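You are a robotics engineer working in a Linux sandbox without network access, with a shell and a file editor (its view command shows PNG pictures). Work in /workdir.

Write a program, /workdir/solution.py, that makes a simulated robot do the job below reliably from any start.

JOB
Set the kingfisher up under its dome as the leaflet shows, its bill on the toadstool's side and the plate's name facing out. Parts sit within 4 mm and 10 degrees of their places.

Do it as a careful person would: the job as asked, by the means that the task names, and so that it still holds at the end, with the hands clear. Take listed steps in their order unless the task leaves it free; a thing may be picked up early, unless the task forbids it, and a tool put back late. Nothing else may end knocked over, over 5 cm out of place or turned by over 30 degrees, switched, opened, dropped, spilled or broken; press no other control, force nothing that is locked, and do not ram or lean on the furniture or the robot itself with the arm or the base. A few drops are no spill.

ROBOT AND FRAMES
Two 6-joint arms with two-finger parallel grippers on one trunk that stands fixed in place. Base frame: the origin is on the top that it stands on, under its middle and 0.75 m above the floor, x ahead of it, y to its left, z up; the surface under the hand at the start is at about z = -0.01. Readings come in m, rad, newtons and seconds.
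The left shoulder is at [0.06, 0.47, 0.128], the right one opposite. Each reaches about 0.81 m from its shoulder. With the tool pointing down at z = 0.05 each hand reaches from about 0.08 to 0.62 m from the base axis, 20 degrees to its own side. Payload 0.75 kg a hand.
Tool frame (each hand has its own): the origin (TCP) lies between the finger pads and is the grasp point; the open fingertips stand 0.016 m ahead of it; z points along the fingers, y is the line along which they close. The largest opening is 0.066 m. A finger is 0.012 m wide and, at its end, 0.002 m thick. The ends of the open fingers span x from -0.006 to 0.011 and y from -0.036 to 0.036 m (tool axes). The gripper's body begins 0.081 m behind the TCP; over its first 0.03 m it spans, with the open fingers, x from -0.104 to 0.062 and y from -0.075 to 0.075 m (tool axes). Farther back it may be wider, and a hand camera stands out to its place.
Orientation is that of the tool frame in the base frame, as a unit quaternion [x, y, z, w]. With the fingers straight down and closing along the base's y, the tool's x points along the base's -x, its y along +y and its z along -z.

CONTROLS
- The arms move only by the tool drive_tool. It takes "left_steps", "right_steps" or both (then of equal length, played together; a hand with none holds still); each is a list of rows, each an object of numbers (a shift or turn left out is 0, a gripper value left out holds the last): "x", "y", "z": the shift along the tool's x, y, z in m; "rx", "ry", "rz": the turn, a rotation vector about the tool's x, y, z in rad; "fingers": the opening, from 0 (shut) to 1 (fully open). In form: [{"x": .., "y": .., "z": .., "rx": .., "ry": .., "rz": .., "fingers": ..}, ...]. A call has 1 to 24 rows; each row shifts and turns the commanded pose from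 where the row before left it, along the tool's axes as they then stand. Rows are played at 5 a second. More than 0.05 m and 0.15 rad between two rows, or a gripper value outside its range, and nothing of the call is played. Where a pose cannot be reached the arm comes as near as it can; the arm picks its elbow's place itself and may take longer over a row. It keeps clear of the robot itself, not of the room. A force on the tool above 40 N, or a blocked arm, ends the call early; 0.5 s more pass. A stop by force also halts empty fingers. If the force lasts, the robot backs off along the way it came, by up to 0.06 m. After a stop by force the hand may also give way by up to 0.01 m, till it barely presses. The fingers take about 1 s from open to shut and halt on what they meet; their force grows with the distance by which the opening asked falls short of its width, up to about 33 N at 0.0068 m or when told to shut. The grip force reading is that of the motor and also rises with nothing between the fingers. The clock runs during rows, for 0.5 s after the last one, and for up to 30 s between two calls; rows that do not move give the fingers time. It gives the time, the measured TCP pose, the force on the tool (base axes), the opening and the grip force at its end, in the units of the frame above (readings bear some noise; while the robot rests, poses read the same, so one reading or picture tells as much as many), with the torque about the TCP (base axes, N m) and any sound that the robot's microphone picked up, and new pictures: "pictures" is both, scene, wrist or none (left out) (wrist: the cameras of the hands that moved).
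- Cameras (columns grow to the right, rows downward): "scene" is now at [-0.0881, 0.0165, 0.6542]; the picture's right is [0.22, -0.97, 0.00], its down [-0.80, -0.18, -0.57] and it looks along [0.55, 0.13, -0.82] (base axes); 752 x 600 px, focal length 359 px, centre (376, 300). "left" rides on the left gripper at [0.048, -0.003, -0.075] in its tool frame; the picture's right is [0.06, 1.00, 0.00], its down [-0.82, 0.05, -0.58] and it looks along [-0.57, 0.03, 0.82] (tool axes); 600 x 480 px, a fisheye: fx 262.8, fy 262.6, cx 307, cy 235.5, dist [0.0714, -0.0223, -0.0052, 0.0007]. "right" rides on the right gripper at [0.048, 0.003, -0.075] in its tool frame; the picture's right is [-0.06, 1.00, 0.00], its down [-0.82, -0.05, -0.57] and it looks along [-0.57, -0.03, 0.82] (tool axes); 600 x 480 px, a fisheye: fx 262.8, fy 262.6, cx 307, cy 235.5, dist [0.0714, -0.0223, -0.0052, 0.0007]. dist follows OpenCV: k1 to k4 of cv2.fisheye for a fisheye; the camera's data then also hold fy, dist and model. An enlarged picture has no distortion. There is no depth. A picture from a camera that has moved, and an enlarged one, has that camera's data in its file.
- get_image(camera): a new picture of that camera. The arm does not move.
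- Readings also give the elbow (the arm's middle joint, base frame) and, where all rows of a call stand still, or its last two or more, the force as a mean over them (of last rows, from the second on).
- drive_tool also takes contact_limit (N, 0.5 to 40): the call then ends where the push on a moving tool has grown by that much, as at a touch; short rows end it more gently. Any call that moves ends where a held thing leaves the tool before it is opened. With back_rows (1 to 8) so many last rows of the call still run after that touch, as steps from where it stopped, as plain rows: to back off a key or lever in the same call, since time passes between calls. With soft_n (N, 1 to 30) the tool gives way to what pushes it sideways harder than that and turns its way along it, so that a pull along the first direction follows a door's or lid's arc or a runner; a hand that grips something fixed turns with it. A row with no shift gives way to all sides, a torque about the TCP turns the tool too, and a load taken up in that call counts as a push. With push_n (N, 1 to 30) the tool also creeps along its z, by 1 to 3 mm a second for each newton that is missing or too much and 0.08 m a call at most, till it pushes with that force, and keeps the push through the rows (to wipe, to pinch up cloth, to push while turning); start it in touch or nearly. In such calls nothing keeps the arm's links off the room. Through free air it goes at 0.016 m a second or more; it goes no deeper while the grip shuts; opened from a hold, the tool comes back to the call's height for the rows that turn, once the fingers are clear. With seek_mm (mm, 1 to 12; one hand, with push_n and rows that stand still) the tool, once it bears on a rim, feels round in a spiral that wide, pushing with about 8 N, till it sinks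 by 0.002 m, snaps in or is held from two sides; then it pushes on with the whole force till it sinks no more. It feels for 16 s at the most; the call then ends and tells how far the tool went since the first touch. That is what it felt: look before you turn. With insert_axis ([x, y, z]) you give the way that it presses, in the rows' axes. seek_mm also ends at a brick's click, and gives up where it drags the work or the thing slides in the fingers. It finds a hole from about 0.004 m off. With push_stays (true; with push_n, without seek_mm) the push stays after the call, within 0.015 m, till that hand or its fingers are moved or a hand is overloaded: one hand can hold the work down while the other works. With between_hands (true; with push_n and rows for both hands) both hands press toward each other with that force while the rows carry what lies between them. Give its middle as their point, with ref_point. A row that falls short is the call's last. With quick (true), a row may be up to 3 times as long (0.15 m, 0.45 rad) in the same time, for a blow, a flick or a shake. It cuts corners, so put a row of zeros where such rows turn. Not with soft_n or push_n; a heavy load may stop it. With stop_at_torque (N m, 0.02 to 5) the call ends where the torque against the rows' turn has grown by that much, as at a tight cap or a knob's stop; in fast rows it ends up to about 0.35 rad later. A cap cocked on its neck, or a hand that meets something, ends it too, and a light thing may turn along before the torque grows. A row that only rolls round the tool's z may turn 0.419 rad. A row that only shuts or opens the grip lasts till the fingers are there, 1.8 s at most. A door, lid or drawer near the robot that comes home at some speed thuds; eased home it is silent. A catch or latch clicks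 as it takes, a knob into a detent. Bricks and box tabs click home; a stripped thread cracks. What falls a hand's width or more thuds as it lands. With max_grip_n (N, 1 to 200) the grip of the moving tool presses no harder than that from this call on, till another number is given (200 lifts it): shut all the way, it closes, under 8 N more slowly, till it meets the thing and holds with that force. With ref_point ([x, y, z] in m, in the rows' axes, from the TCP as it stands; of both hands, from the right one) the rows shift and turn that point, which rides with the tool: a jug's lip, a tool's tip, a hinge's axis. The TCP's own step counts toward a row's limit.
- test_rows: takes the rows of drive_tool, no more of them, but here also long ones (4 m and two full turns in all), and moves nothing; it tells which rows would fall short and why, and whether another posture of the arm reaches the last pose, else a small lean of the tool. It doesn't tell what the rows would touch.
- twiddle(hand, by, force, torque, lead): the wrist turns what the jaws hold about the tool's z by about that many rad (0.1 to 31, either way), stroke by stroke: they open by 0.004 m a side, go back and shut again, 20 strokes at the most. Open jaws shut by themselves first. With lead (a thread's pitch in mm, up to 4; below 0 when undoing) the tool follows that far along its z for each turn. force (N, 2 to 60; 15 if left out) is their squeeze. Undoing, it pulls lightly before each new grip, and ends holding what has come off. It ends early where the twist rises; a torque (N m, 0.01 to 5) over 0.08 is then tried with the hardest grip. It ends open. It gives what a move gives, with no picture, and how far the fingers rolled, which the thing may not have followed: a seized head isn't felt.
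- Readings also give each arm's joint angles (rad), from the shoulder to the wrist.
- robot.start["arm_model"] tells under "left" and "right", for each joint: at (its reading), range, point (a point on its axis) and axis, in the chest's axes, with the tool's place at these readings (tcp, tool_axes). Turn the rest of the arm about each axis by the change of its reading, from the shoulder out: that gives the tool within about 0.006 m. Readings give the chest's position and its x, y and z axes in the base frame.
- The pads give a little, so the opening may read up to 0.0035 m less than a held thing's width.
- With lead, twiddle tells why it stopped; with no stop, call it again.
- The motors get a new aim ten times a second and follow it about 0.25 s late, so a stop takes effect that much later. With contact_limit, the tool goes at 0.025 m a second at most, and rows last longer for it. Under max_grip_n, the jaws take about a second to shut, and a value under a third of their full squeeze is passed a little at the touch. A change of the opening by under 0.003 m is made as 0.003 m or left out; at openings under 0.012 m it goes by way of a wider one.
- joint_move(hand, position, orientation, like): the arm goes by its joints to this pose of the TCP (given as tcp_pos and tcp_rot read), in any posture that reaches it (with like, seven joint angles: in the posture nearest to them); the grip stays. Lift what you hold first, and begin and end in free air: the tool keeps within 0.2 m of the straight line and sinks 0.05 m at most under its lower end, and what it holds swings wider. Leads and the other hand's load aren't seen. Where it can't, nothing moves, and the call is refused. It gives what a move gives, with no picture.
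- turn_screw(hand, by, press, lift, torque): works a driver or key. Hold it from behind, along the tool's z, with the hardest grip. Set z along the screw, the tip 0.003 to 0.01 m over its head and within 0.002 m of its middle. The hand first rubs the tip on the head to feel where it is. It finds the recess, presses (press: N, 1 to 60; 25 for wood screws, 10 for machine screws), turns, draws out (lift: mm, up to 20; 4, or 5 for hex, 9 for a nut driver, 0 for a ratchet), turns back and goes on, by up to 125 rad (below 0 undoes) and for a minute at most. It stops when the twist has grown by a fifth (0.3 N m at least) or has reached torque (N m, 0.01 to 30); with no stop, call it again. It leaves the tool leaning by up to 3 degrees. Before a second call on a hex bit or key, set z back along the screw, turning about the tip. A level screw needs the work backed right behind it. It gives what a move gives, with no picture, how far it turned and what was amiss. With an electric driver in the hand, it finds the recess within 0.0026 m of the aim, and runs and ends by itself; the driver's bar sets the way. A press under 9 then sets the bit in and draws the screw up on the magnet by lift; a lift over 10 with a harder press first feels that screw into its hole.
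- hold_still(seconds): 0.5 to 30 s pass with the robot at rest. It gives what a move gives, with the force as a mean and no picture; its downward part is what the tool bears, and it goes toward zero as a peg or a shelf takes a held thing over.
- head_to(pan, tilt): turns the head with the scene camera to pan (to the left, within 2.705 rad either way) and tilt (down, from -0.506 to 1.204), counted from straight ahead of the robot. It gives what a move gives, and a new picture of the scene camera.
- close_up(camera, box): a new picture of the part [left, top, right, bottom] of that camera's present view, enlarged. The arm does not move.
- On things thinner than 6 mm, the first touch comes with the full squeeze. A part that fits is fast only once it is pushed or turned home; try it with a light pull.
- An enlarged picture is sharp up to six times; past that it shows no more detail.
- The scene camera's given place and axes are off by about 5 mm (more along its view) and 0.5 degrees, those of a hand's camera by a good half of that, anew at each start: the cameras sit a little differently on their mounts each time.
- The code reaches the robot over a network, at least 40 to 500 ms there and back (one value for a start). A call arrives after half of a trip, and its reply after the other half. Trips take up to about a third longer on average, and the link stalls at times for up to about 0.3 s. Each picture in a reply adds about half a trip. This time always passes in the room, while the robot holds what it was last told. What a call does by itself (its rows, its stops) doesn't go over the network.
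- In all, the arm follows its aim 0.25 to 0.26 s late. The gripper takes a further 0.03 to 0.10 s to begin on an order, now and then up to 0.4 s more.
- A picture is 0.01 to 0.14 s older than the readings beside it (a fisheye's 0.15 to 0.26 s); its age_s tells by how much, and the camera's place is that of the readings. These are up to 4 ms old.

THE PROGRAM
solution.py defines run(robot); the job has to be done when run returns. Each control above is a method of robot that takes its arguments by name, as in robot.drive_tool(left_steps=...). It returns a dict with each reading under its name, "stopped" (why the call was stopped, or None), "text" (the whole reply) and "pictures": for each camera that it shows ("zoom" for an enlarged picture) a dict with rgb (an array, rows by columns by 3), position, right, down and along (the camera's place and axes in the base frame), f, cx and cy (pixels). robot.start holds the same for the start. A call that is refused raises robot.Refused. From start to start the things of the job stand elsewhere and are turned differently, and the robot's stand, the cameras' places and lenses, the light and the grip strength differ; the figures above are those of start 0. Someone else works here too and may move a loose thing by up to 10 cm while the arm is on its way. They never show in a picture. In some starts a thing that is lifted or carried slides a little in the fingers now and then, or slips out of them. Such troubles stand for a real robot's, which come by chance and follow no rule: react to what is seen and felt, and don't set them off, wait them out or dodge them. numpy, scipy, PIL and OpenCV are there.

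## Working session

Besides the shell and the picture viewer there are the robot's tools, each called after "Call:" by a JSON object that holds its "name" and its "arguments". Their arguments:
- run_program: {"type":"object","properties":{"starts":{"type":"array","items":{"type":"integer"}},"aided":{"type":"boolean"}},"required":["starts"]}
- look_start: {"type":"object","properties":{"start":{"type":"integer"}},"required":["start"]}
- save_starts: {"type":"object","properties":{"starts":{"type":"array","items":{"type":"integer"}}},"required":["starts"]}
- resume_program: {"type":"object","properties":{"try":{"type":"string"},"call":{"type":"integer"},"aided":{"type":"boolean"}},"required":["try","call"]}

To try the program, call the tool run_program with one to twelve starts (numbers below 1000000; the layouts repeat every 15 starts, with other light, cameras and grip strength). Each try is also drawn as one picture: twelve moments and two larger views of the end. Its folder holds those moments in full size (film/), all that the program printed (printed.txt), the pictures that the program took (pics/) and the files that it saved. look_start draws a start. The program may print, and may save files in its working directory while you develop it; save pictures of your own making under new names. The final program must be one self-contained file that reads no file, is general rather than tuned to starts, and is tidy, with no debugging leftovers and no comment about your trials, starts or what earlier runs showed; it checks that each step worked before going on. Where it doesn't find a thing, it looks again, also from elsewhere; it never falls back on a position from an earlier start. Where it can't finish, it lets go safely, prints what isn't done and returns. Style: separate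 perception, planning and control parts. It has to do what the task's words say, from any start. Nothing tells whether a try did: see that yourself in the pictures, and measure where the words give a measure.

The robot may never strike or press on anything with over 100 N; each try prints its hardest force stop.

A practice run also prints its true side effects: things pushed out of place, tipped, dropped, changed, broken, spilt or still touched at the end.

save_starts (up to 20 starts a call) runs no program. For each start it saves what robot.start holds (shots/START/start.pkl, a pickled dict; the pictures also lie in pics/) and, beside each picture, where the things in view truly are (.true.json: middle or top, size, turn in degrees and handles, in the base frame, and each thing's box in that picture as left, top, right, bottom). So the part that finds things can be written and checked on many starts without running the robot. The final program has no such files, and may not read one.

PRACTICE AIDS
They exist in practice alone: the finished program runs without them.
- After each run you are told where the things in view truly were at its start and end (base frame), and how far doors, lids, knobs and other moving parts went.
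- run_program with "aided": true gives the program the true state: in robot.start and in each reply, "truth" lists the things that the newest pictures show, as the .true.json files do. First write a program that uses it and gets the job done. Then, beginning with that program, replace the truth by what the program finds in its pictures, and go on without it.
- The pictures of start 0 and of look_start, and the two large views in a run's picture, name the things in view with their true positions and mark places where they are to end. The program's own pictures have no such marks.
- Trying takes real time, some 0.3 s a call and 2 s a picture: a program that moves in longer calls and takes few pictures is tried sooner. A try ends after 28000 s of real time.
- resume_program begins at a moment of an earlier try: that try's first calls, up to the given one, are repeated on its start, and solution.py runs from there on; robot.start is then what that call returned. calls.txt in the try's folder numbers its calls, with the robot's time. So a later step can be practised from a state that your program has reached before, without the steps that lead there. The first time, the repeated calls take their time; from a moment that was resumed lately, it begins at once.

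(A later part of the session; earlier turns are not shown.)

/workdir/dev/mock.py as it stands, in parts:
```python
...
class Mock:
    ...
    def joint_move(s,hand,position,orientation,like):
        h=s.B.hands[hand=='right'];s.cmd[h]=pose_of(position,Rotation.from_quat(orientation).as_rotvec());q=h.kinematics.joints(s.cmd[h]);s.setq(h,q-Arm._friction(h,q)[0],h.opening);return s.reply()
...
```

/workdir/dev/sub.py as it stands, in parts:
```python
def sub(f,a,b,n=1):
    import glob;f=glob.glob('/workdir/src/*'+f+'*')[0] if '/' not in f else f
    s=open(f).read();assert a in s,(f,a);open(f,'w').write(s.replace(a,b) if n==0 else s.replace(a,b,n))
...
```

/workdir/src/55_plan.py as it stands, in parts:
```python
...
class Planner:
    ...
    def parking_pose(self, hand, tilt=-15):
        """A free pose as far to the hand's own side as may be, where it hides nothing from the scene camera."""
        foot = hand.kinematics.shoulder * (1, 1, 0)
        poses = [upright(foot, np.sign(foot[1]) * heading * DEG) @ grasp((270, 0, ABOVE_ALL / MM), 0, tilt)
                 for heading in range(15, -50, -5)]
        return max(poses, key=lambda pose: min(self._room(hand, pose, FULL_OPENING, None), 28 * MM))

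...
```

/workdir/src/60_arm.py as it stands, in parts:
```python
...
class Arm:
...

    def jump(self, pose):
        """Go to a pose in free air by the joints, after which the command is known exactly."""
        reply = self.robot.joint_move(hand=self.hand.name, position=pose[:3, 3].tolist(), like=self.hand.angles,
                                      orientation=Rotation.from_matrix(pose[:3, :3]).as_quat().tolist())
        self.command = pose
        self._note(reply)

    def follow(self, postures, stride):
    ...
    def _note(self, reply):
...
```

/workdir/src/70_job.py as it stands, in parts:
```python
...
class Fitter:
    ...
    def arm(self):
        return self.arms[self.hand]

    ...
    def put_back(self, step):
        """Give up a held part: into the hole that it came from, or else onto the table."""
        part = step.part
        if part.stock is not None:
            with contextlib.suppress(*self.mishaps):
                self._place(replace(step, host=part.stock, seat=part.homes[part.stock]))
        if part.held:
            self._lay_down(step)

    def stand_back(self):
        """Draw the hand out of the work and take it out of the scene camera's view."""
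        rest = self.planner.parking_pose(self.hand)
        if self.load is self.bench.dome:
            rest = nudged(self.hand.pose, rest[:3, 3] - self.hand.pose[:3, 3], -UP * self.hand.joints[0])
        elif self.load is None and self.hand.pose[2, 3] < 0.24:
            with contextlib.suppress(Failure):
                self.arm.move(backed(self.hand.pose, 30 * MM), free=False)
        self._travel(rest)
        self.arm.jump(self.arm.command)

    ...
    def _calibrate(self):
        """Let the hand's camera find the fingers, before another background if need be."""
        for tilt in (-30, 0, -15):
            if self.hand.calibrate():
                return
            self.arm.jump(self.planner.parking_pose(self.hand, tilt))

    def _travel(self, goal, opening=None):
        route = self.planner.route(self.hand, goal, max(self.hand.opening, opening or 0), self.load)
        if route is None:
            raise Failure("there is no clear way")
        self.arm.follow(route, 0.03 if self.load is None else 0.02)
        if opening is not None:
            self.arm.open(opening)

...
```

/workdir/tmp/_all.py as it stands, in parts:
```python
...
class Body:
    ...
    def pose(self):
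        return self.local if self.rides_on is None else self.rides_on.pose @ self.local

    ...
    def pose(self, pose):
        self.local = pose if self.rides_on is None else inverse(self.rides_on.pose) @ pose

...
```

```bash
cd /workdir && cat src/45_bench.py src/55_plan.py
```

```text
# ----------------------------------------------------------------------------
# Perception: everything on the table
# ----------------------------------------------------------------------------

SEEN = 0.42
PART_FOUND = 0.5
DOME_SEEN = 0.6
ACROSS_THE_VIEW = [(None, dict(x=span(40, 1.8), y=span(40, 1.8), z=span(8, 8), rz=span(5, 2.5)))]
KNOB_FIRST = [(1, dict(x=span(24, 0.8), y=span(24, 0.8), z=span(12, 4))),
              (None, dict(z=span(4.5, 1.5), rx=span(8, 0.4), ry=span(8, 0.4)))]


class Part(Body):
    """A thing to be mounted. It rides in a hand, stands at one of its `homes`, or has fallen.

    The homes are its poses by host; the host None is the table. Its `stock` is the block
    that it came in. It counts as `strayed` from a fall till it stands in a hole again.
    """

    def __init__(self, name, shape, stock=None):
        super().__init__(name, shape)
        self.stock, self.homes, self.strayed, self.last_support = stock, {}, False, 1.0

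    @property
    def held(self):
        return isinstance(self.rides_on, Hand)

    @property
    def fallen(self):
        return self.rides_on is None and self.stock is not None

    def stand_on(self, host, home):
        self.rides_on, self.local, self.homes[host], self.last_support = host, home, home, 1.0
        return self

    def reverse(self):
        """Take it to face the other way."""
        self.local, self.strayed = self.local @ HALF_TURN, True
        if self.rides_on in self.homes:
            self.homes[self.rides_on] = self.homes[self.rides_on] @ HALF_TURN

    def belief(self):
        if self.fallen:
            return Belief(self, 2, 10, pose_of(self.shape.centre))
        if self.held:
            return Belief(self, 1.5, 3, pose_of(self.shape.centre))
        if self.shape.clear:
            return Belief(self, 2.5, 2 if self.rides_on else 0.5, expected=self.homes[self.rides_on])
        return Belief(self, (0.06, 0.06, 2), (3, 3, 1), pose_of(-UP * 3 * MM), self.homes[self.rides_on])


class Bench:
    """Keeps the poses of all things, in the frame in which the scene camera sees them."""

    def __init__(self, robot):
        self.scene = Camera(robot, "scene")
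        self.hands = [Hand(robot, side) for side in ("left", "right")]
        self.level, self.walls, self.first_view = -10 * MM, np.zeros((0, 3)), None
        self.trunk = [Body("mast", mast_shape(self.scene.pose[:3, 3]))]
        self.trunk += [Body("pedestal", pedestal_shape(), pose_of(hand.kinematics.shoulder * (1, 1, 0)))
                       for hand in self.hands]
        self.plinth = Part("plinth", plinth_shape())
        self.blocks = [Part("groundwork block", block_shape(85, 25)), Part("bird block", block_shape(105, 30))]
        self.leaflet = Body("leaflet", leaflet_shape())
        self.dome = Part("dome", dome_shape())

        def stocked(name, shape, block, x, lean=0):
            part = Part(name, shape, self.blocks[block])
            return part.stand_on(part.stock, pose_of((x * MM, 0, 0), (0, lean * DEG, 0)))

        self.bulrushes = [stocked("bulrush", bulrush_shape(), 0, x) for x in (-60, 0)]
        self.toadstool = stocked("toadstool", toadstool_shape(), 0, 60)
        self.stump = stocked("stump", stump_shape(), 1, -75)
        self.bird = stocked("bird", bird_shape(), 1, -0.5, lean=-4)
        self.plate = stocked("plate", plate_shape(), 1, 75)
        self.parts = [self.stump, *self.bulrushes, self.toadstool, self.bird, self.plate]

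    def things(self):
        return [self.plinth, *self.blocks, self.leaflet, self.dome, *self.parts]

    def robot_bodies(self):
        return [body for hand in self.hands for body in hand.bodies()]

    def riders(self, host):
        return [part for part in self.parts if host in part.chain()[1:]]

    def find_walls(self):
        reached = np.vstack([body.corners for body in self.robot_bodies()])
        self.walls = search_walls(self.scene.whole_view(), self.level, reached)

    def survey(self, doubted=None):
        """Find everything afresh with the scene camera; a `doubted` part may have got anywhere."""
        whole = self.scene.whole_view()
        self.first_view = self.first_view or whole
        found = TopView(whole, self.level + 25 * MM).matches(plinth_pattern, 0.095, [yaw_of(self.plinth.pose)], 2)
        self._find_host(whole, self.plinth, [raised(pose, 5 * MM) for pose in found], np.arange(360))
        self.level = self.plinth.pose[2, 3] + self.plinth.shape.corners[:, 2].min()
        top, taken = TopView(whole, self.level + 12 * MM), self.plinth
        for block in self.blocks:
            pattern = block_pattern(*block.shape.corners.max(0)[:2] / MM)
            found = top.matches(pattern, 0.14, np.arange(0, 180, 5) * DEG, 4)
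            poses = [raised(pose, 12 * MM) for pose in found if length((pose - taken.pose)[:2, 3]) > 0.05]
            self._find_host(whole, block, [block.pose] + poses, np.array([0, 180]))
            taken = block
        found = TopView(whole, self.level).matches(leaflet_pattern, 0.27, np.arange(0, 360, 4) * DEG, 3)
        best_fit([whole], [self.leaflet], self.robot_bodies(), self.leaflet, found,
                 within((15, 15, 2), (0.3, 0.3, 4)), (12, 6, 3))
        log("leaflet", d6(self.leaflet.pose))  # DEV
        for part in [self.dome] + self.parts:
            if part.rides_on is None or (part is doubted and not part.held):
                self._find_part(whole, part)
        snap("whole", [whole], fit([whole], self.things(), self.robot_bodies(), [], (3,)), self.things() + self.robot_bodies())  # DEV

    def _find_host(self, whole, host, poses, yaws):
        """Fit the plinth or a block, and the parts that stand in it."""
        riders, others = self.riders(host), self.robot_bodies()
        best_fit([whole], [host], others, host, poses, within((10, 10, 0.1), (0.01, 0.01, 5)), (10, 6, 3))
        corners = host.corners
        tallest = max([0] + [rider.corners[:, 2].max() - host.pose[2, 3] for rider in riders])
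        view = self.scene.view_of(np.vstack([corners, corners + UP * tallest * 0.8]))
        belief = Belief(host, (10, 10, 10 if host is self.plinth else 2), (0.5, 0.5, 3))
        fit([view], [host], others, [belief], (24, 12, 6, 3))
        best_fit([view], [host] + riders, others, host, search_yaws(view, host, riders, yaws) + [host.pose],
                 within(1, (0.1, 0.1, 4)), (16, 8, 4))
        fit([view], [host], riders + others, [Belief(host, 2, (0.3, 0.3, 1))], (4, 3))
        traces = fit([view], [host] + riders, others, [rider.belief() for rider in riders], (8, 4, 3))
        log(host.name, d6(host.pose), [(b.name, round(float(support(traces, b)), 2)) for b in [host] + riders])  # DEV
        snap(host.name, [view], traces, [host] + riders + others)  # DEV
        if support(traces, host) < SEEN:
            raise Failure(f"the {host.name} is not to be seen")

    def _find_part(self, whole, part):
        """Find a part where it is believed to be, else in another of its homes, else anywhere on the table."""
        believed, last_place = (part.rides_on, part.local), part.pose[:3, 3]
        homes = sorted(part.homes.items(), key=lambda home: home[0] is not part.rides_on)
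        if any(self._shows(part.stand_on(*home)) for home in homes):
            return
        if part is self.dome:
            poses = search_dome(whole, part, self.level, self.things() + self.robot_bodies())
        else:
            poses = self._search_fallen(whole, part, last_place)
        if any(self._shows(part.stand_on(None, pose)) for pose in poses):
            return
        part.rides_on, part.local = believed
        if part.rides_on is None:
            raise Failure(f"the {part.name} is not to be seen")

    def _search_fallen(self, whole, part, last_place):
        """Yield a part's likeliest pose at each spot of its colour round the place where it was lost."""
        others = [thing for thing in self.things() if thing is not part]
        screens = [other for other in others if other not in (self.plinth, *self.blocks)] + self.robot_bodies()
        spots = [spot for spot in search_spots(whole, self.first_view, part.shape.bulk, self.level + 15 * MM)
                 if length((spot - last_place)[:2]) < 0.35 and not hidden_share(whole.eye, spot[None], screens)]
        reach = length(part.shape.corners - part.shape.bulk.centre).max() + 15 * MM
        for spot in spots[:8]:
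            yield search_lying(self.scene.view_of(spot + ring(reach, 0), 0), part.shape, spot, self.level, others)

    def _shows(self, part):
        """Whether a close look confirms the part where it is believed to be."""
        view, others = self.scene.view_of(part.corners, 15), self.things() + self.robot_bodies()
        part.last_support = self._refit_part([view], part, others)
        log("shows", part.name, part.rides_on and part.rides_on.name, part.last_support, d6(part.pose))  # DEV
        snap(part.name, [view], fit([view], [part], others, [], (3,)), others)  # DEV
        if part.last_support < (DOME_SEEN if part is self.dome else PART_FOUND):
            return False
        if part.fallen:
            fit_lying(view, part, self.level, [thing for thing in self.things() if thing is not part])
            part.strayed = True
        if part is self.plate and is_reversed(view, part):
            part.reverse()
        return True

    def look(self, hand, part, host, search=False, both=False):
        """Refit the hand against the host, and the part, in a new picture from the hand's camera.

        With `search` the hand may be far from where it is believed to be; with `both` the
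        scene camera helps. A loose part is its own host.
        """
        if part.fallen:
            return self._look_at_fallen(hand, part, search)
        ground, others = host.chain()[-1], self.things() + self.robot_bodies()
        marks = [ground] + [mark for mark in (self.stump, self.toadstool)
                            if mark.rides_on is ground and mark is not part]
        expected, before = hand.pose, [(body, body.local) for body in (hand, part, *marks)]
        around = apply(ground.pose, ground.shape.skin)
        around = around[length((around - part.pose[:3, 3])[:, :2]) < (0.25 if search else 0.08)]
        corners = part.corners
        views = [hand.camera.view_of(np.vstack([corners, around]), 30 if search else 8)]
        if both or (part in (self.bird, self.dome) and (part.held or ground is self.plinth)):
            views.append(self.scene.view_of(np.vstack([corners, ground.corners])))
            fit(views[1:], [ground], others, [Belief(ground, (2, 2, 0.05), (0.03, 0.03, 0.5))], (8, 4, 3))
        if part is self.dome and part.held:
            self._refit_hand(views[1], hand, [part], others, search)
        else:
            standing = [part] if ground in part.chain()[1:] else []
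            self._refit_hand(views[0], hand, [part] if part is self.dome else marks + standing, others, search)
        beliefs = [Belief(hand, 3, 1)] + [mark.belief() for mark in marks[1:]]
        if part is not host:
            self._refit_part(views, part, others)
            beliefs.append(part.belief())
            marks = marks + [part]
        traces = fit(views, marks, others, beliefs, (6, 4, 3))
        part.last_support = support(traces, part)
        log(part.name, "sup", np.array([support(traces, x, v) * 100 for x in marks for v in views]).astype(int), d6(inverse(host.pose) @ part.pose), "held", d6(inverse(part.pose) @ hand.pose @ pose_of(PAD))[:3], d6(hand.local), round(hand.opening / MM, 1), hand.force.round())  # DEV
        snap(part.name, views, traces, others)  # DEV
        seen = support([trace for trace in traces if trace.body in marks])
        log("seen", seen, level=2)  # DEV
        moved = seen < (DOME_SEEN if ground is self.dome else SEEN) or hand.is_far_from(expected)
        telling = views[-1:] if part is self.dome else views
        if moved or max(support(traces, part, view) for view in telling) < SEEN:
            for body, local in before:
                body.local = local
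            part.last_support = 1.0
            raise Failure(f"the {(ground if moved else part).name} is not where it was")
        self._check_name(views[0], part)

    def _look_at_fallen(self, hand, part, search):
        """Refit a fallen part; with `search`, first the hand against the big thing that it sees best, if any."""
        if search:
            back = inverse(hand.camera.pose)
            mark = max([self.plinth, *self.blocks], key=lambda thing: unit(apply(back, thing.pose[:3, 3]))[2])
            with contextlib.suppress(Failure):
                self.look(hand, mark, mark, search)
        view, part.last_support = hand.camera.view_of(part.corners, 40 if search else 25), 1.0
        seen = self._refit_part([view], part, self.things() + self.robot_bodies())
        log(part.name, "lying sup", seen, d6(part.pose), d6(hand.local), hand.force.round())  # DEV
        snap(part.name, [view], fit([view], [part], self.things() + self.robot_bodies(), [], (3,)), self.things() + self.robot_bodies())  # DEV
        if seen < SEEN:
            raise Failure(f"the {part.name} is not where it was")
        self._check_name(view, part)

    def _check_name(self, view, part):
        if part is self.plate and is_reversed(view, part):
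            part.reverse()
            raise Failure("the plate's name is on its other side")

    def _refit_hand(self, view, hand, marks, others, search):
        """Correct the hand's pose by things that a view shows; where they fit badly, search for each."""
        start, enough = hand.pose, 0.75 if self.dome in marks else 0.55
        if not search and best_fit([view], marks, others, hand, [start], within(4, 1.5), (14, 7, 4)) > enough:
            return
        hand.pose, poses = start, [start]
        for mark in marks:
            frame = view.camera.pose.copy()
            if mark is self.dome and view.camera is hand.camera:
                frame[:3, 3], stages = apply(mark.pose, UP * KNOB * MM), KNOB_FIRST
            else:
                frame[:3, 3], stages = mark.pose[:3, 3], ACROSS_THE_VIEW
            poses += search_near(view, mark, others, hand, frame, stages)
        best_fit([view], marks, others, hand, poses, within(6, 2), (20, 10, 5, 3))

    def _refit_part(self, views, part, others):
        """Fit a part and return its support; if that has fallen, it may have slid, and is searched for."""
        start = part.pose
        found = best_fit(views, [part], others, part, [start], Part.belief, (6, 4, 3))
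        if found > part.last_support - 0.05:
            return found
        if part.held and part is self.dome:
            ranges = dict(x=span(10, 2), z=span(10, 2), rx=span(2.25, 0.75), ry=span(9, 0.5))
        elif part.held:
            ranges = dict(x=span(10, 1), y=span(1, 1), z=span(14, 2), ry=span(21, 1.5))
        elif part is self.dome:
            ranges = dict(x=span(25, 0.7), y=span(25, 0.7))
        elif part.fallen:
< truncated lines 265-320 >
...e(self, body):
        """The same for a body that lies anyhow: the fingers close about level, and their tips stay off the ground."""
        holds, axis = [], body.pose @ pose_of(np.array(self.point) * MM, (0, self.lean * DEG, 0))
        headings = np.unique(np.round(np.add.outer(self.headings, (0, 180)) % 360, 3))
        for heading, tilt in itertools.product(headings, range(-176, 180, 8)):
            tool = axis @ grasp((0, 0, 0), heading, tilt)
            slope = abs(tool[2, 1])
            if tool[2, 2] < -0.55 and slope < (0.14 if body.shape.lathed else 0.45):
                short = body.bottom + 0.7 * MM - apply(levelled(tool), FINGERTIP)[:, 2].min()
                hold = inverse(body.pose) @ raised(levelled(tool), max(short, 0))
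                holds.append((slope + 0.003 * min(abs(tilt - 24), 40), hold))
        return holds


@dataclass
class Step:
    """A part, its place on its host, how deep it goes in there (m), and the grips on it."""

    part: Body
    host: Body
    seat: np.ndarray
    peg: float
    grips: tuple

    def is_done(self):
        off, shape = inverse(self.host.pose @ self.seat) @ self.part.pose, self.part.shape
        if shape.reversible and off[0, 0] < 0:
            off = off @ HALF_TURN
        angle = lean_of(off) if shape.lathed else length(difference(off, IDENTITY)[3:])
        return (self.part.rides_on is self.host and off[2, 3] < 2.8 * MM and length(off[:2, 3]) < 3.6 * MM
                and angle < 9 * DEG)

    def choices(self):
        """The step with the part turned each way that it may be, and with a cost; a strayed one may go to its block."""
        part = self.part
        spins = [upright((0, 0, 0), spin * DEG) for spin in range(0, 360, 15 if part.shape.lathed else 180)]
        any_way = part.shape.lathed or (part.shape.reversible and part.strayed)
        return ([(0, replace(self, seat=self.seat @ spin)) for spin in (spins if any_way else spins[:1])]
                + [(0.6, replace(self, host=part.stock, seat=part.homes[part.stock] @ spin))
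                   for spin in spins if part.strayed])


def leaflet_steps(bench):
    """The steps in the leaflet's order. A grip without tilts serves only for a fallen part."""
    def step(part, host, place, level, peg, *grips):
        return Step(part, host, pose_of(np.array([*place, level]) * MM), peg * MM, grips)

    all_round, plinth = tuple(range(0, 360, 15)), bench.plinth
    between_ridges = tuple((np.arange(14) + 0.5) * 360 / 14)
    by_the_bark = Grip((0, 0, 21), between_ridges, (18, 28, -18, 8, -28, 38, -38, -8), 28.6, 25)
    by_the_spike = Grip((0, 0, 80), all_round, (25, 35, 15), 12.2, 15)
    by_the_stalk = [Grip((0, 0, height), all_round, (), 4, 15, play=10) for height in (54, 25)]
    by_the_cap = Grip((0, 0, 20), all_round, (30, 20, 40, 10), 22.7, 20)
    by_the_head = Grip((-21, 0, 56.5), (0,), (20, 28, 10, 0, -10), 22, 22, play=9)
    by_back_and_breast = Grip((-4, 0, 33), (90,), (), 33, 25, play=22, lean=-40)
    by_the_ends = Grip((0, 0, 11), (90,), (30, 20, 10, 0), 45.1, 20)
    by_the_faces = Grip((0, 0, 10), (0,), (), 3, 20)
    by_the_knob = Grip((0, 0, KNOB - 7.5), all_round, (-45, -35, -55), 26.6, 200)
    return [step(bench.stump, plinth, MORTISE, 0, 15, by_the_bark),
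            step(bench.bulrushes[0], plinth, RUSH_HOLES[1], 0, 15, by_the_spike, *by_the_stalk),
            step(bench.bulrushes[1], plinth, RUSH_HOLES[0], 0, 15, by_the_spike, *by_the_stalk),
            step(bench.toadstool, plinth, TOADSTOOL_HOLE, 0, 15, by_the_cap),
            step(bench.bird, bench.stump, (0, 0), STUMP_HEIGHT, 14, by_the_head, by_back_and_breast),
            step(bench.plate, plinth, SLOT, RIM_LEVEL, 9, by_the_ends, by_the_faces),
            step(bench.dome, plinth, (0, 0), RIM_LEVEL, 7, by_the_knob)]


class Planner:
    """Chooses grips and ways that keep the arm at ease and clear of everything."""

    def __init__(self, bench):
        self.bench = bench
        self.costs, self.tried = {}, []

    def grips(self, step):
        """The grips that suit both taking and placing, best first: cost, hand, grip and the hand's pose on the part."""
        self.costs = {}
        options = self._options(step, step.part, step.part.fallen)
        log("costs", np.array([o[0] * 100 for o in options[:30:3]]), level=2)  # DEV
        return options

    def making_room(self, part, hand):
        """A step that slides a part's block a little away from the arm's pedestal, held at its far end."""
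        block, foot = part.rides_on, hand.kinematics.shoulder
        others = [thing for thing in self.bench.things() if block not in thing.chain()]

        def merit(shift):
            room = min(gap(Body(block.name, block.shape, nudged(block.pose, shift)), other) for other in others)
            return min(room, 10 * MM), length(part.pose[:3, 3] + shift - foot)

        half_length, half_width, _ = block.shape.corners.max(0) / MM
        far_end = -np.sign(apply(inverse(block.pose), foot)[0]) * (half_length - 16)
        grip = Grip((far_end, 0, -5), (0, 180), (20, 10, -20, 30), 2 * half_width, 25)
        return Step(block, None, nudged(block.pose, max(ring(28 * MM, 0, 24), key=merit)), 0, (grip,))

    def choose_seat(self, hand, step, grip):
        """The one of a step's choices that suits the part best as it is held, if any does."""
        self.costs = {}
        cost, choice = self._best_seat(hand, step, grip, inverse(step.part.local), hand.joints)
        log("seat", step.part.name, choice.host.name, cost, hand.posture_for(choice.host.pose @ choice.seat @ inverse(step.part.local)) / DEG)  # DEV
        return choice if np.isfinite(cost) else None

    def route(self, hand, goal, opening, load):
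        """Postures that lead up, and then across at the least clear height to above the goal, if any do."""
        start, rise, options = hand.pose, [], []
        least_ease = min(hand.kinematics.ease(hand.joints), 0) - 0.03
        for height in np.arange(min(start[2, 3], goal[2, 3]), 0.46, 0.015):
            first, last = (self._reaching(hand, raised(pose, max(height - pose[2, 3], 0))) for pose in (start, goal))
            rise = rise + [first] if height > start[2, 3] else [first]
            across = [first] + hand.kinematics.between(first, last, 0.025)
            if min(map(hand.kinematics.ease, rise + across)) < least_ease:
                continue
            room = min(self._room(hand, hand.pose_at(posture), opening, load) for posture in across)
            options.append((room, rise + [last]))
            if room > 22 * MM:
                break
        room, postures = max(options, key=lambda option: option[0], default=(0, None))
        log("route", room / MM, height, level=2)  # DEV
        return postures if room > 6 * MM else None

    def sidestep(self, hand, load):
        """A pose beside the present one from which the load can rise past its neighbours."""
        def room(shift):
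            return min(self._room(hand, nudged(hand.pose, shift + UP * height), hand.opening, load)
                       for height in (0.012, 0.03, 0.05))

        shifts = [np.zeros(3), *ring(12 * MM, 0, 8)]
        shift = max(shifts, key=lambda shift: min(room(shift), 8 * MM))
        return nudged(hand.pose, shift + UP * 2 * MM) if shift.any() else None

    def parking_pose(self, hand, tilt=-15):
        """A free pose as far to the hand's own side as may be, where it hides nothing from the scene camera."""
        foot = hand.kinematics.shoulder * (1, 1, 0)
        poses = [upright(foot, np.sign(foot[1]) * heading * DEG) @ grasp((270, 0, ABOVE_ALL / MM), 0, tilt)
                 for heading in range(15, -50, -5)]
        return max(poses, key=lambda pose: min(self._room(hand, pose, FULL_OPENING, None), 28 * MM))

    def resting_pose(self, hand, step):
        """A pose of the hand in which its load touches a free spot of the table, and can be taken up well again."""
        def merit(pose):
            return min(self._room(hand, raised(pose, 20 * MM), hand.opening, load),
                       hand.kinematics.ease(hand.posture_for(pose)) / 10,
                       *(gap(Body(load.name, load.shape, pose @ load.local), other) for other in others))

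        def is_handy(pose):
            options = self._options(step, Body(load.name, load.shape, pose @ load.local), True)
            return any(cost < 1.8 for cost, *_ in options)

        load, others = step.part, self._obstacles(hand, step.part)
        start = nudged(hand.pose, -np.r_[load.corners.mean(0)[:2], load.bottom])
        spots = [spot for radius in (0.18, 0.26)
                 for spot in ring(radius, self.bench.level, 16, at=self.bench.plinth.pose[:2, 3])]
        poses = sorted((upright(spot, yaw * DEG) @ start for yaw in (0, 45, -45, 90, -90, 135, -135) for spot in spots),
                       key=lambda pose: -round(merit(pose), 3))
        return next((pose for pose in poses[:60] if load.strayed and is_handy(pose)), poses[0])

    @staticmethod
    def _reaching(hand, pose):
        """The posture for a pose, drawn in toward the arm's foot as far as it takes to keep the elbow bent."""
        inward = unit((hand.kinematics.shoulder - pose[:3, 3]) * (1, 1, 0))
        postures = (hand.posture_for(nudged(pose, inward * way)) for way in np.arange(0, 0.3, 0.005))
        return next((posture for posture in postures if posture[2] > 0.5), hand.posture_for(pose))

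    def _options(self, step, body, lying):
        """The grips on a part that stands or lies where the body does, best first; those `tried` before cost more."""
        options = []
        for (order, hand), (rank, grip) in itertools.product(enumerate(self.bench.hands), enumerate(step.grips)):
            for cost, hold in grip.holds_from_above(body) if lying else grip.holds():
                pose = body.pose @ hold
                cost += 0.1 * order + 0.3 * (rank + sum(extent(difference(pose, old)) < 0.03 for old in self.tried))
                cost += self._cost(hand, step, body.pose, hold, grip.opening(grip.play if lying else 20))
                if np.isfinite(cost) and step.host is not None:
                    cost += min(self._best_seat(hand, step, grip, hold, hand.posture_for(pose))[0],
                                COST_OF_LAYING_DOWN + length(pose[:2, 2]) if lying else np.inf)
                if np.isfinite(cost):
                    options.append((cost, hand, grip, hold))
        return sorted(options, key=lambda option: option[0])

    def _best_seat(self, hand, step, grip, hold, coming_from):
        options = []
        for detour, choice in step.choices():
            place = choice.host.pose @ choice.seat
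            travel = abs(hand.posture_for(place @ hold) - coming_from)[3:].sum()
            cost = self._cost(hand, step, place, hold, grip.opening(grip.play))
            options.append((cost + detour + 0.02 * travel, choice))
        return min(options, key=lambda option: option[0])

    def _cost(self, hand, step, place, hold, opening):
        """How awkward it is to work on the part at a place; infinite where it cannot be done."""
        pose = place @ hold
        key = (hand.name, opening, *pose.round(4).ravel())
        if key not in self.costs:
            poses = [pose, backed(pose, HOVER / 2), backed(pose, HOVER), raised(pose, 0.025), raised(pose, 0.06)]
            postures = [hand.posture_for(each) for each in poses + [raised(pose, 0.13)]]
            shares = [min(map(hand.kinematics.ease, postures)) / 0.25, (-pose[2, 2] - 0.35) / 0.2]
            if min(shares) > 0:
                shares.append(min(self._working_room(hand, each, opening, step.part) for each in poses))
            self.costs[key] = np.inf
            if min(shares) > 0 and abs(np.diff(postures, axis=0)).max() < 1.5:
                self.costs[key] = (sum((1 - min(share, 1)) ** 2 for share in shares)
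                                   + self._blindness(hand, pose, place, step.part)
                                   + abs(postures[0][3:]) @ (0.03, 0, 0.01))
        return self.costs[key]

    def _figure(self, hand, pose, opening):
        """The fingers, the hand and the forearm as they would be at a pose."""
        fingers = [Body("finger", finger.shape, pose @ pose_of((0, sign * opening / 2, 0)))
                   for finger, sign in zip(hand.fingers, (1, -1))]
        forearm = hand.kinematics.links(hand.posture_for(pose))[1]
        return fingers + [Body("hand", hand.shape, pose), Body("forearm", hand.links[1].shape, forearm)]

    def _obstacles(self, hand, part):
        bodies = self.bench.things() + self.bench.robot_bodies() + self.bench.trunk
        return [Body(body.name, body.shape, body.pose) for body in bodies
                if body is not part and body not in hand.bodies()]

    def _wall_room(self, body):
        walls = self.bench.walls
        return (walls[:, 2] - body.corners[:, :2] @ walls[:, :2].T).min(initial=1)

    def _room(self, hand, pose, opening, load):
        """The least distance of the arm and its load from anything else."""
        figure = self._figure(hand, pose, opening)
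        if load is not None:
            figure.append(Body(load.name, load.shape, pose @ load.local))
        lowest = min(body.bottom for body in figure)
        return min(lowest - self.bench.level, *map(self._wall_room, figure),
                   *(gap(body, other) for other in self._obstacles(hand, load) for body in figure))

    def _working_room(self, hand, pose, opening, part):
        """The least share of the room that fingers and hand should have while they work on a part."""
        low_things = [host.name for host in (self.bench.plinth, *self.bench.blocks)]
        shares, obstacles = [], self._obstacles(hand, part)
        for body in self._figure(hand, pose, opening):
            wanted_low, wanted = (2 * MM, 8 * MM) if body.name == "finger" else (20 * MM, 22 * MM)
            shares.append((body.bottom - self.bench.level) / wanted_low)
            shares.append(self._wall_room(body) / wanted)
            shares += [gap(body, other) / (wanted_low if other.name in low_things else
                                           26 * MM if other.name == "pedestal" else wanted) for other in obstacles]
        return min(shares)

    def _blindness(self, hand, pose, place, part):
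        """How much of a place the cameras would miss: hidden by other parts or the hand, or out of the picture."""
        dome, camera = part is self.bench.dome, pose @ hand.camera.local
        points = apply(place, ring(66 if dome else 6, 2, 12) * MM)
        screens = [other for other in self.bench.parts if other is not part]
        aside = unit(place[:3, 3] - camera[:3, 3]) @ camera[:3, 2] < np.cos(40 * DEG)
        return (max(hidden_share(camera[:3, 3], points, screens), aside) * (0 if dome else 0.4)
                + hidden_share(self.bench.scene.pose[:3, 3], points, screens + self._figure(hand, pose, 0.02))
                * (0.4 if dome else 0.03))
```

View /workdir/runs/032_start11/snap/0005_fingers.jpg

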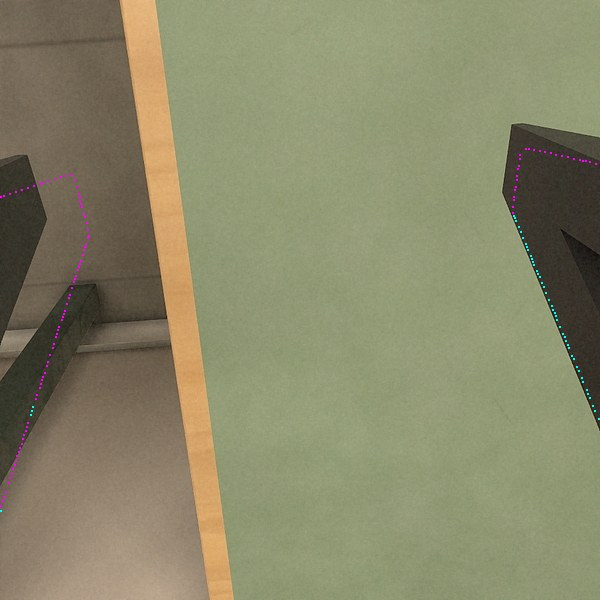

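```bash
cd /workdir && grep -h "fingers \[" runs/0{25,28,29,30,31,32}_*/log.txt | sed 's/np.float64//g' | awk '{print $4,$5}' | tr -d '[](),' | awk '{m=$1<$2?$1:$2; print m}' | sort -n | uniq -c | head -30
```

```text
      1 0.09
      1 0.52
      3 0.56
      1 0.58
      1 0.59
      1 0.6
      2 0.64
      3 0.66
      2 0.67
      3 0.69
      1 0.72
      1 0.74
      3 0.76
      2 0.77
      2 0.78
      3 0.79
      6 0.8
      7 0.81
     16 0.82
     18 0.83
      6 0.84
      2 0.85
```

```bash
cd /workdir && cat dev/sub.py; python3 - <<'E'
import sys; sys.path.insert(0,'dev')
from sub import *
sub('src/70_job.py','''            self.arm.jump(self.planner.parking_pose(self.hand, tilt))
''','''            with contextlib.suppress(*self.mishaps):
                self._travel(self.planner.parking_pose(self.hand, tilt))
''')
sub('src/70_job.py','self.arm.jump(self.arm.command)','self.arm.anchor()')
sub('src/60_arm.py','''    def jump(self, pose):
        """Go to a pose in free air by the joints, after which the command is known exactly."""
        reply = self.robot.joint_move(hand=self.hand.name, position=pose[:3, 3].tolist(), like=self.hand.angles,
                                      orientation=Rotation.from_matrix(pose[:3, :3]).as_quat().tolist())
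        self.command = pose
        self._note(reply)
''','''    def anchor(self):
        """Give the present command once more as an absolute pose, so that the rows' roundings do not add up."""
        position, turn = self.command[:3, 3].tolist(), Rotation.from_matrix(self.command[:3, :3]).as_quat().tolist()
        with contextlib.suppress(self.robot.Refused):
            self._note(self.robot.joint_move(hand=self.hand.name, position=position, orientation=turn,
                                             like=self.hand.angles))
''')
E
grep -n "jump" src/* dev/*.py | head; sed -n 258,275p src/45_bench.py; sed -n 1,45p src/55_plan.py; cat src/37_fallen.py; cat dev/exp7.py
```

```text
def sub(f,a,b,n=1):
    import glob;f=glob.glob('/workdir/src/*'+f+'*')[0] if '/' not in f else f
    s=open(f).read();assert a in s,(f,a);open(f,'w').write(s.replace(a,b) if n==0 else s.replace(a,b,n))
def cut(f,a,b,new):
    import glob;f=glob.glob('/workdir/src/*'+f+'*')[0] if '/' not in f else f
    s=open(f).read();i=s.index(a);j=s.index(b,i+1) if b else len(s);open(f,'w').write(s[:i]+new+s[j:])
src/30_track.py:174:        jump = length(np.gradient(profile, axis=1))
src/30_track.py:179:            jump[band] = self._paleness(profile[band])
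src/30_track.py:181:        before, middle, after = jump[:, 4:-6], jump[:, 5:-5], jump[:, 6:-4]
dev/exp5.py:3:    T=grasp((300,120,160),-20,20);arm.jump(T);q0=c.joints(T);rec=[]
dev/hl.py:12:    print(d[5:],'max',np.linalg.norm(L[:,1:4],axis=1).max().round(),np.linalg.norm(L[:,4:],axis=1).max().round(),'jumps',' '.join(f'{N[i+1]}{int(L[i+1,0])}:{int(n[i])}/{int(r[i])}' for i in o),int(L[-1,0]))
        if part.held and part is self.dome:
            ranges = dict(x=span(10, 2), z=span(10, 2), rx=span(2.25, 0.75), ry=span(9, 0.5))
        elif part.held:
            ranges = dict(x=span(10, 1), y=span(1, 1), z=span(14, 2), ry=span(21, 1.5))
        elif part is self.dome:
            ranges = dict(x=span(25, 0.7), y=span(25, 0.7))
        elif part.fallen:
            ranges = dict(x=span(15, 1.5), y=span(15, 1.5), z=span(15, 1.5))
        else:
            ranges = dict(z=span(10, 1), rx=span(9, 1), ry=span(9, 1))
        poses, part.pose = [start, part.pose], start
        frame = part.rides_on.pose @ pose_of(PAD) if part.held else start
        for view in views:
            poses += search_near(view, part, others, part, frame, [(None, ranges)])
        reaches, toll = ((20, 10, 5, 3), 0.004) if part.fallen else ((6, 4, 3), 0.012)
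        return best_fit(views, [part], others, part, poses, Part.belief, reaches, toll)


# ----------------------------------------------------------------------------
# Planning: the steps, the grips and the ways between them
# ----------------------------------------------------------------------------

HOVER = 60 * MM
ABOVE_ALL = 300 * MM
COST_OF_LAYING_DOWN = 2.5


def grasp(point, heading, tilt):
    """The tool with its pads at a point (mm), fingers leaning by `tilt` toward a heading (degrees)."""
    return (upright(np.array(point) * MM, heading * DEG) @ pose_of(turn=(0, np.pi - tilt * DEG, 0))
            @ pose_of(-PAD))


def levelled(tool):
    """The tool rolled about its pads till they close level, if they nearly do."""
    turn = tool[2, 1] * np.cross(UP, tool[:3, 1]) * (abs(tool[2, 1]) < 0.17)
    return nudged(tool @ pose_of(PAD), turn=turn) @ pose_of(-PAD)


@dataclass
class Grip:
    """The ways to take a part, best tilt first; its width there and the play to let go with (mm); the squeeze (N).

    Headings and tilts count from an axis that leans by `lean` (degrees) about the part's y.
    """

    point: tuple
    headings: tuple
    tilts: tuple
    width: float
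    force: float
    play: float = 12
    lean: float = 0

    def opening(self, play):
        return min((self.width + play) * MM, FULL_OPENING)

    def holds(self):
        """The tool's poses in the frame of a standing part, each with a cost."""
        return [(0.03 * rank, grasp(self.point, heading, tilt))
                for rank, tilt in enumerate(self.tilts) for heading in self.headings]

    def holds_from_above(self, body):
# ----------------------------------------------------------------------------
# Perception: a part that has fallen
# ----------------------------------------------------------------------------

def search_spots(view, earlier, solid, level):
    """Points at a height where a view shows a spot of the solid's colour and size, those new since `earlier` first."""
    places = view.on_level(grid(*map(np.arange, view.size)).swapaxes(0, 1), level)
    change = length(view.smooth - earlier.colours_at(earlier.project(places)))
    share = view.share(solid.colour) * np.clip(change / 30, 0.5, 1) ** 2
    size = 0.25 * np.cbrt(solid.volume) * view.f / (view.eye[2] - level)
    score = cv2.GaussianBlur(share, (0, 0), size) - 1.5 * cv2.GaussianBlur(share, (0, 0), 4 * size)
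    rows, columns = np.nonzero((score == cv2.dilate(score, np.ones((9, 9)))) & (score > 0.1))
    return view.on_level(np.c_[columns, rows][np.argsort(-score[rows, columns])], level)


def search_attitudes(view, shape, spot):
    """Poses of a shape with its bulk near a spot, one for each side that it may show, the likeliest first."""
    blur, camera = MM * view.f / length(spot - view.eye), view.camera.pose
    shares = {colour: cv2.GaussianBlur(view.share(colour), (0, 0), blur)
              for colour in {edges.colour for edges in shape.traced}}
    frame = nudged(camera, spot - view.eye, np.cross(camera[:3, 2], unit(spot - view.eye)))
    shifts = span(0.5, 0.1) * shape.bulk.radius / MM
    moves = moves_in(frame, shifts, shifts, rz=np.arange(0, 360, 3.5 * MM / shape.radius / DEG))

    def best_move(pitch, yaw):
        pose = frame @ pose_of(turn=(pitch, 0, 0)) @ pose_of(turn=UP * yaw) @ pose_of(-shape.bulk.centre)
        trace, scores = Trace(view, Body("guess", shape, pose), []), np.zeros(len(moves))
        for at in np.flatnonzero(trace.contrasts)[::3]:
            sides = apply(pose, trace.points[at]) + np.outer((-1.5 * MM, 1.5 * MM), frame[:3, :2] @ trace.normals[at])
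            inner, outer = sample(shares[shape.traced[trace.group[at]].colour], view.project(apply_all(moves, sides))).T
            scores += inner * (1 - outer) - 0.15
        return scores.max(), moves[scores.argmax()] @ pose

    found = [best_move(pitch, yaw) for pitch in np.arange(10, 180, 10 if shape.lathed else 20) * DEG
             for yaw in ([0] if shape.lathed else np.arange(0, 360, 25 / np.sin(pitch)) * DEG)]
    return [pose for _, pose in sorted(found, key=lambda match: -match[0])]


def fit_lying(view, body, level, others):
    """Fit a body that rests on the table or on other things; return a merit for its edges and for lying low."""
    for reaches in ((16, 8, 4), (8, 4), (4, 3)):
        for trace in fit([view], [body], [], [Belief(body, 3, 15, pose_of(body.shape.centre))], reaches):
            weights, ray = trace.pulls(1.5)[1], unit(view.eye - apply(body.pose, body.shape.centre))
            seen = trace.points[weights >= np.median(weights)]
            body.pose = nudged(body.pose, ray * (level - body.bottom) / ray[2])
            for _ in range(60):
                if (min(gap(body, other) for other in others) > -1 * MM
                        and hidden_share(view.eye, apply(body.pose, seen), others) < 0.15):
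                    break
                body.pose = nudged(body.pose, ray * MM)
    agreement = sum((trace.pulls(1.5)[1] - 0.35).sum() for trace in fit([view], [body], others, [], (3,)))
    return agreement - 0.3 * apply(body.pose, body.shape.bulk.centre)[2] / MM


def search_lying(view, shape, spot, level, others):
    """The likeliest pose of a shape that lies at a spot."""
    guesses = [Body("guess", shape, pose) for pose in search_attitudes(view, shape, spot)]
    for count in (12, 4):
        guesses = sorted(guesses[:count], key=lambda guess: -fit_lying(view, guess, level, others))
    return guesses[0].pose


def is_reversed(view, plate):
    """Whether a view shows a face of the plate blank that should bear the name, or the other way round."""
    side = unit(apply(inverse(plate.pose), view.eye))[1]
    lettering = grid(span(14, 0.25), [1.5 * np.sign(side)], 9.3 + span(2, 0.25))[:, 0] * MM
    pixels = view.project(apply(plate.pose, lettering))
    legible = abs(side) > 0.36 and view.holds(pixels).all() and length(pixels[0, 0] - pixels[-1, 0]) > 65
    shades = view.colours_at(pixels).mean(-1)
    lettered = abs(shades[4:] - shades[:-4]).mean() > 0.04 * shades.mean()
    log("lettering", float(abs(shades[4:] - shades[:-4]).mean() / shades.mean() * 100), float(side), legible, level=2)  # DEV
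    return legible and lettered == (side > 0)



DROP = None
def run(robot):
    rng = np.random.default_rng(int(abs(robot.start['left_tcp_pos'][0]) * 1e4) + int(robot.start['pictures']['scene']['rgb'].sum() % 1000))
    F = Fitter(robot); B = F.bench; S = leaflet_steps(B); F.begin()
    todo = [S[i].part for i in (DROP or (0, 1 + rng.integers(2), 3, 4, 5))]
    draw_out = F._draw_out
    def dropping(s, host):
        draw_out(s, host)
        if s.part in todo:
            todo.remove(s.part)
            way = (B.plinth.pose - s.part.pose)[:3, 3] * (1, 1, 0)
            F.arm.move(raised(F.hand.pose, rng.uniform(0.005, 0.03)), 15 * MM)
            F._travel(nudged(F.hand.pose, way * (rng.uniform(0.03, 0.1) if rng.random() < 0.6 else rng.uniform(0.1, 0.9))))
            F.arm.open(FULL_OPENING); F.arm.move(raised(F.hand.pose, 0.03), 15 * MM); F.arm.open(0.0)
            raise Failure('DROPPED')
    F._draw_out = dropping
    for s in S[:6]:
        if DROP and s.part not in todo and not (s is S[0] and 4 in DROP): continue
        if s is S[4] and not S[0].is_done(): continue
        try: F.mount(s)
        except F.mishaps as e:
            log('NOTE GAVE UP')
            try:
                if s.part.held: F.put_back(s)
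                F.stand_back()
            except F.mishaps: break
            if s.part.rides_on is None: B.parts.remove(s.part)
    with contextlib.suppress(*F.mishaps): F.stand_back()
    print([int(s.is_done()) for s in S[:6]])
```

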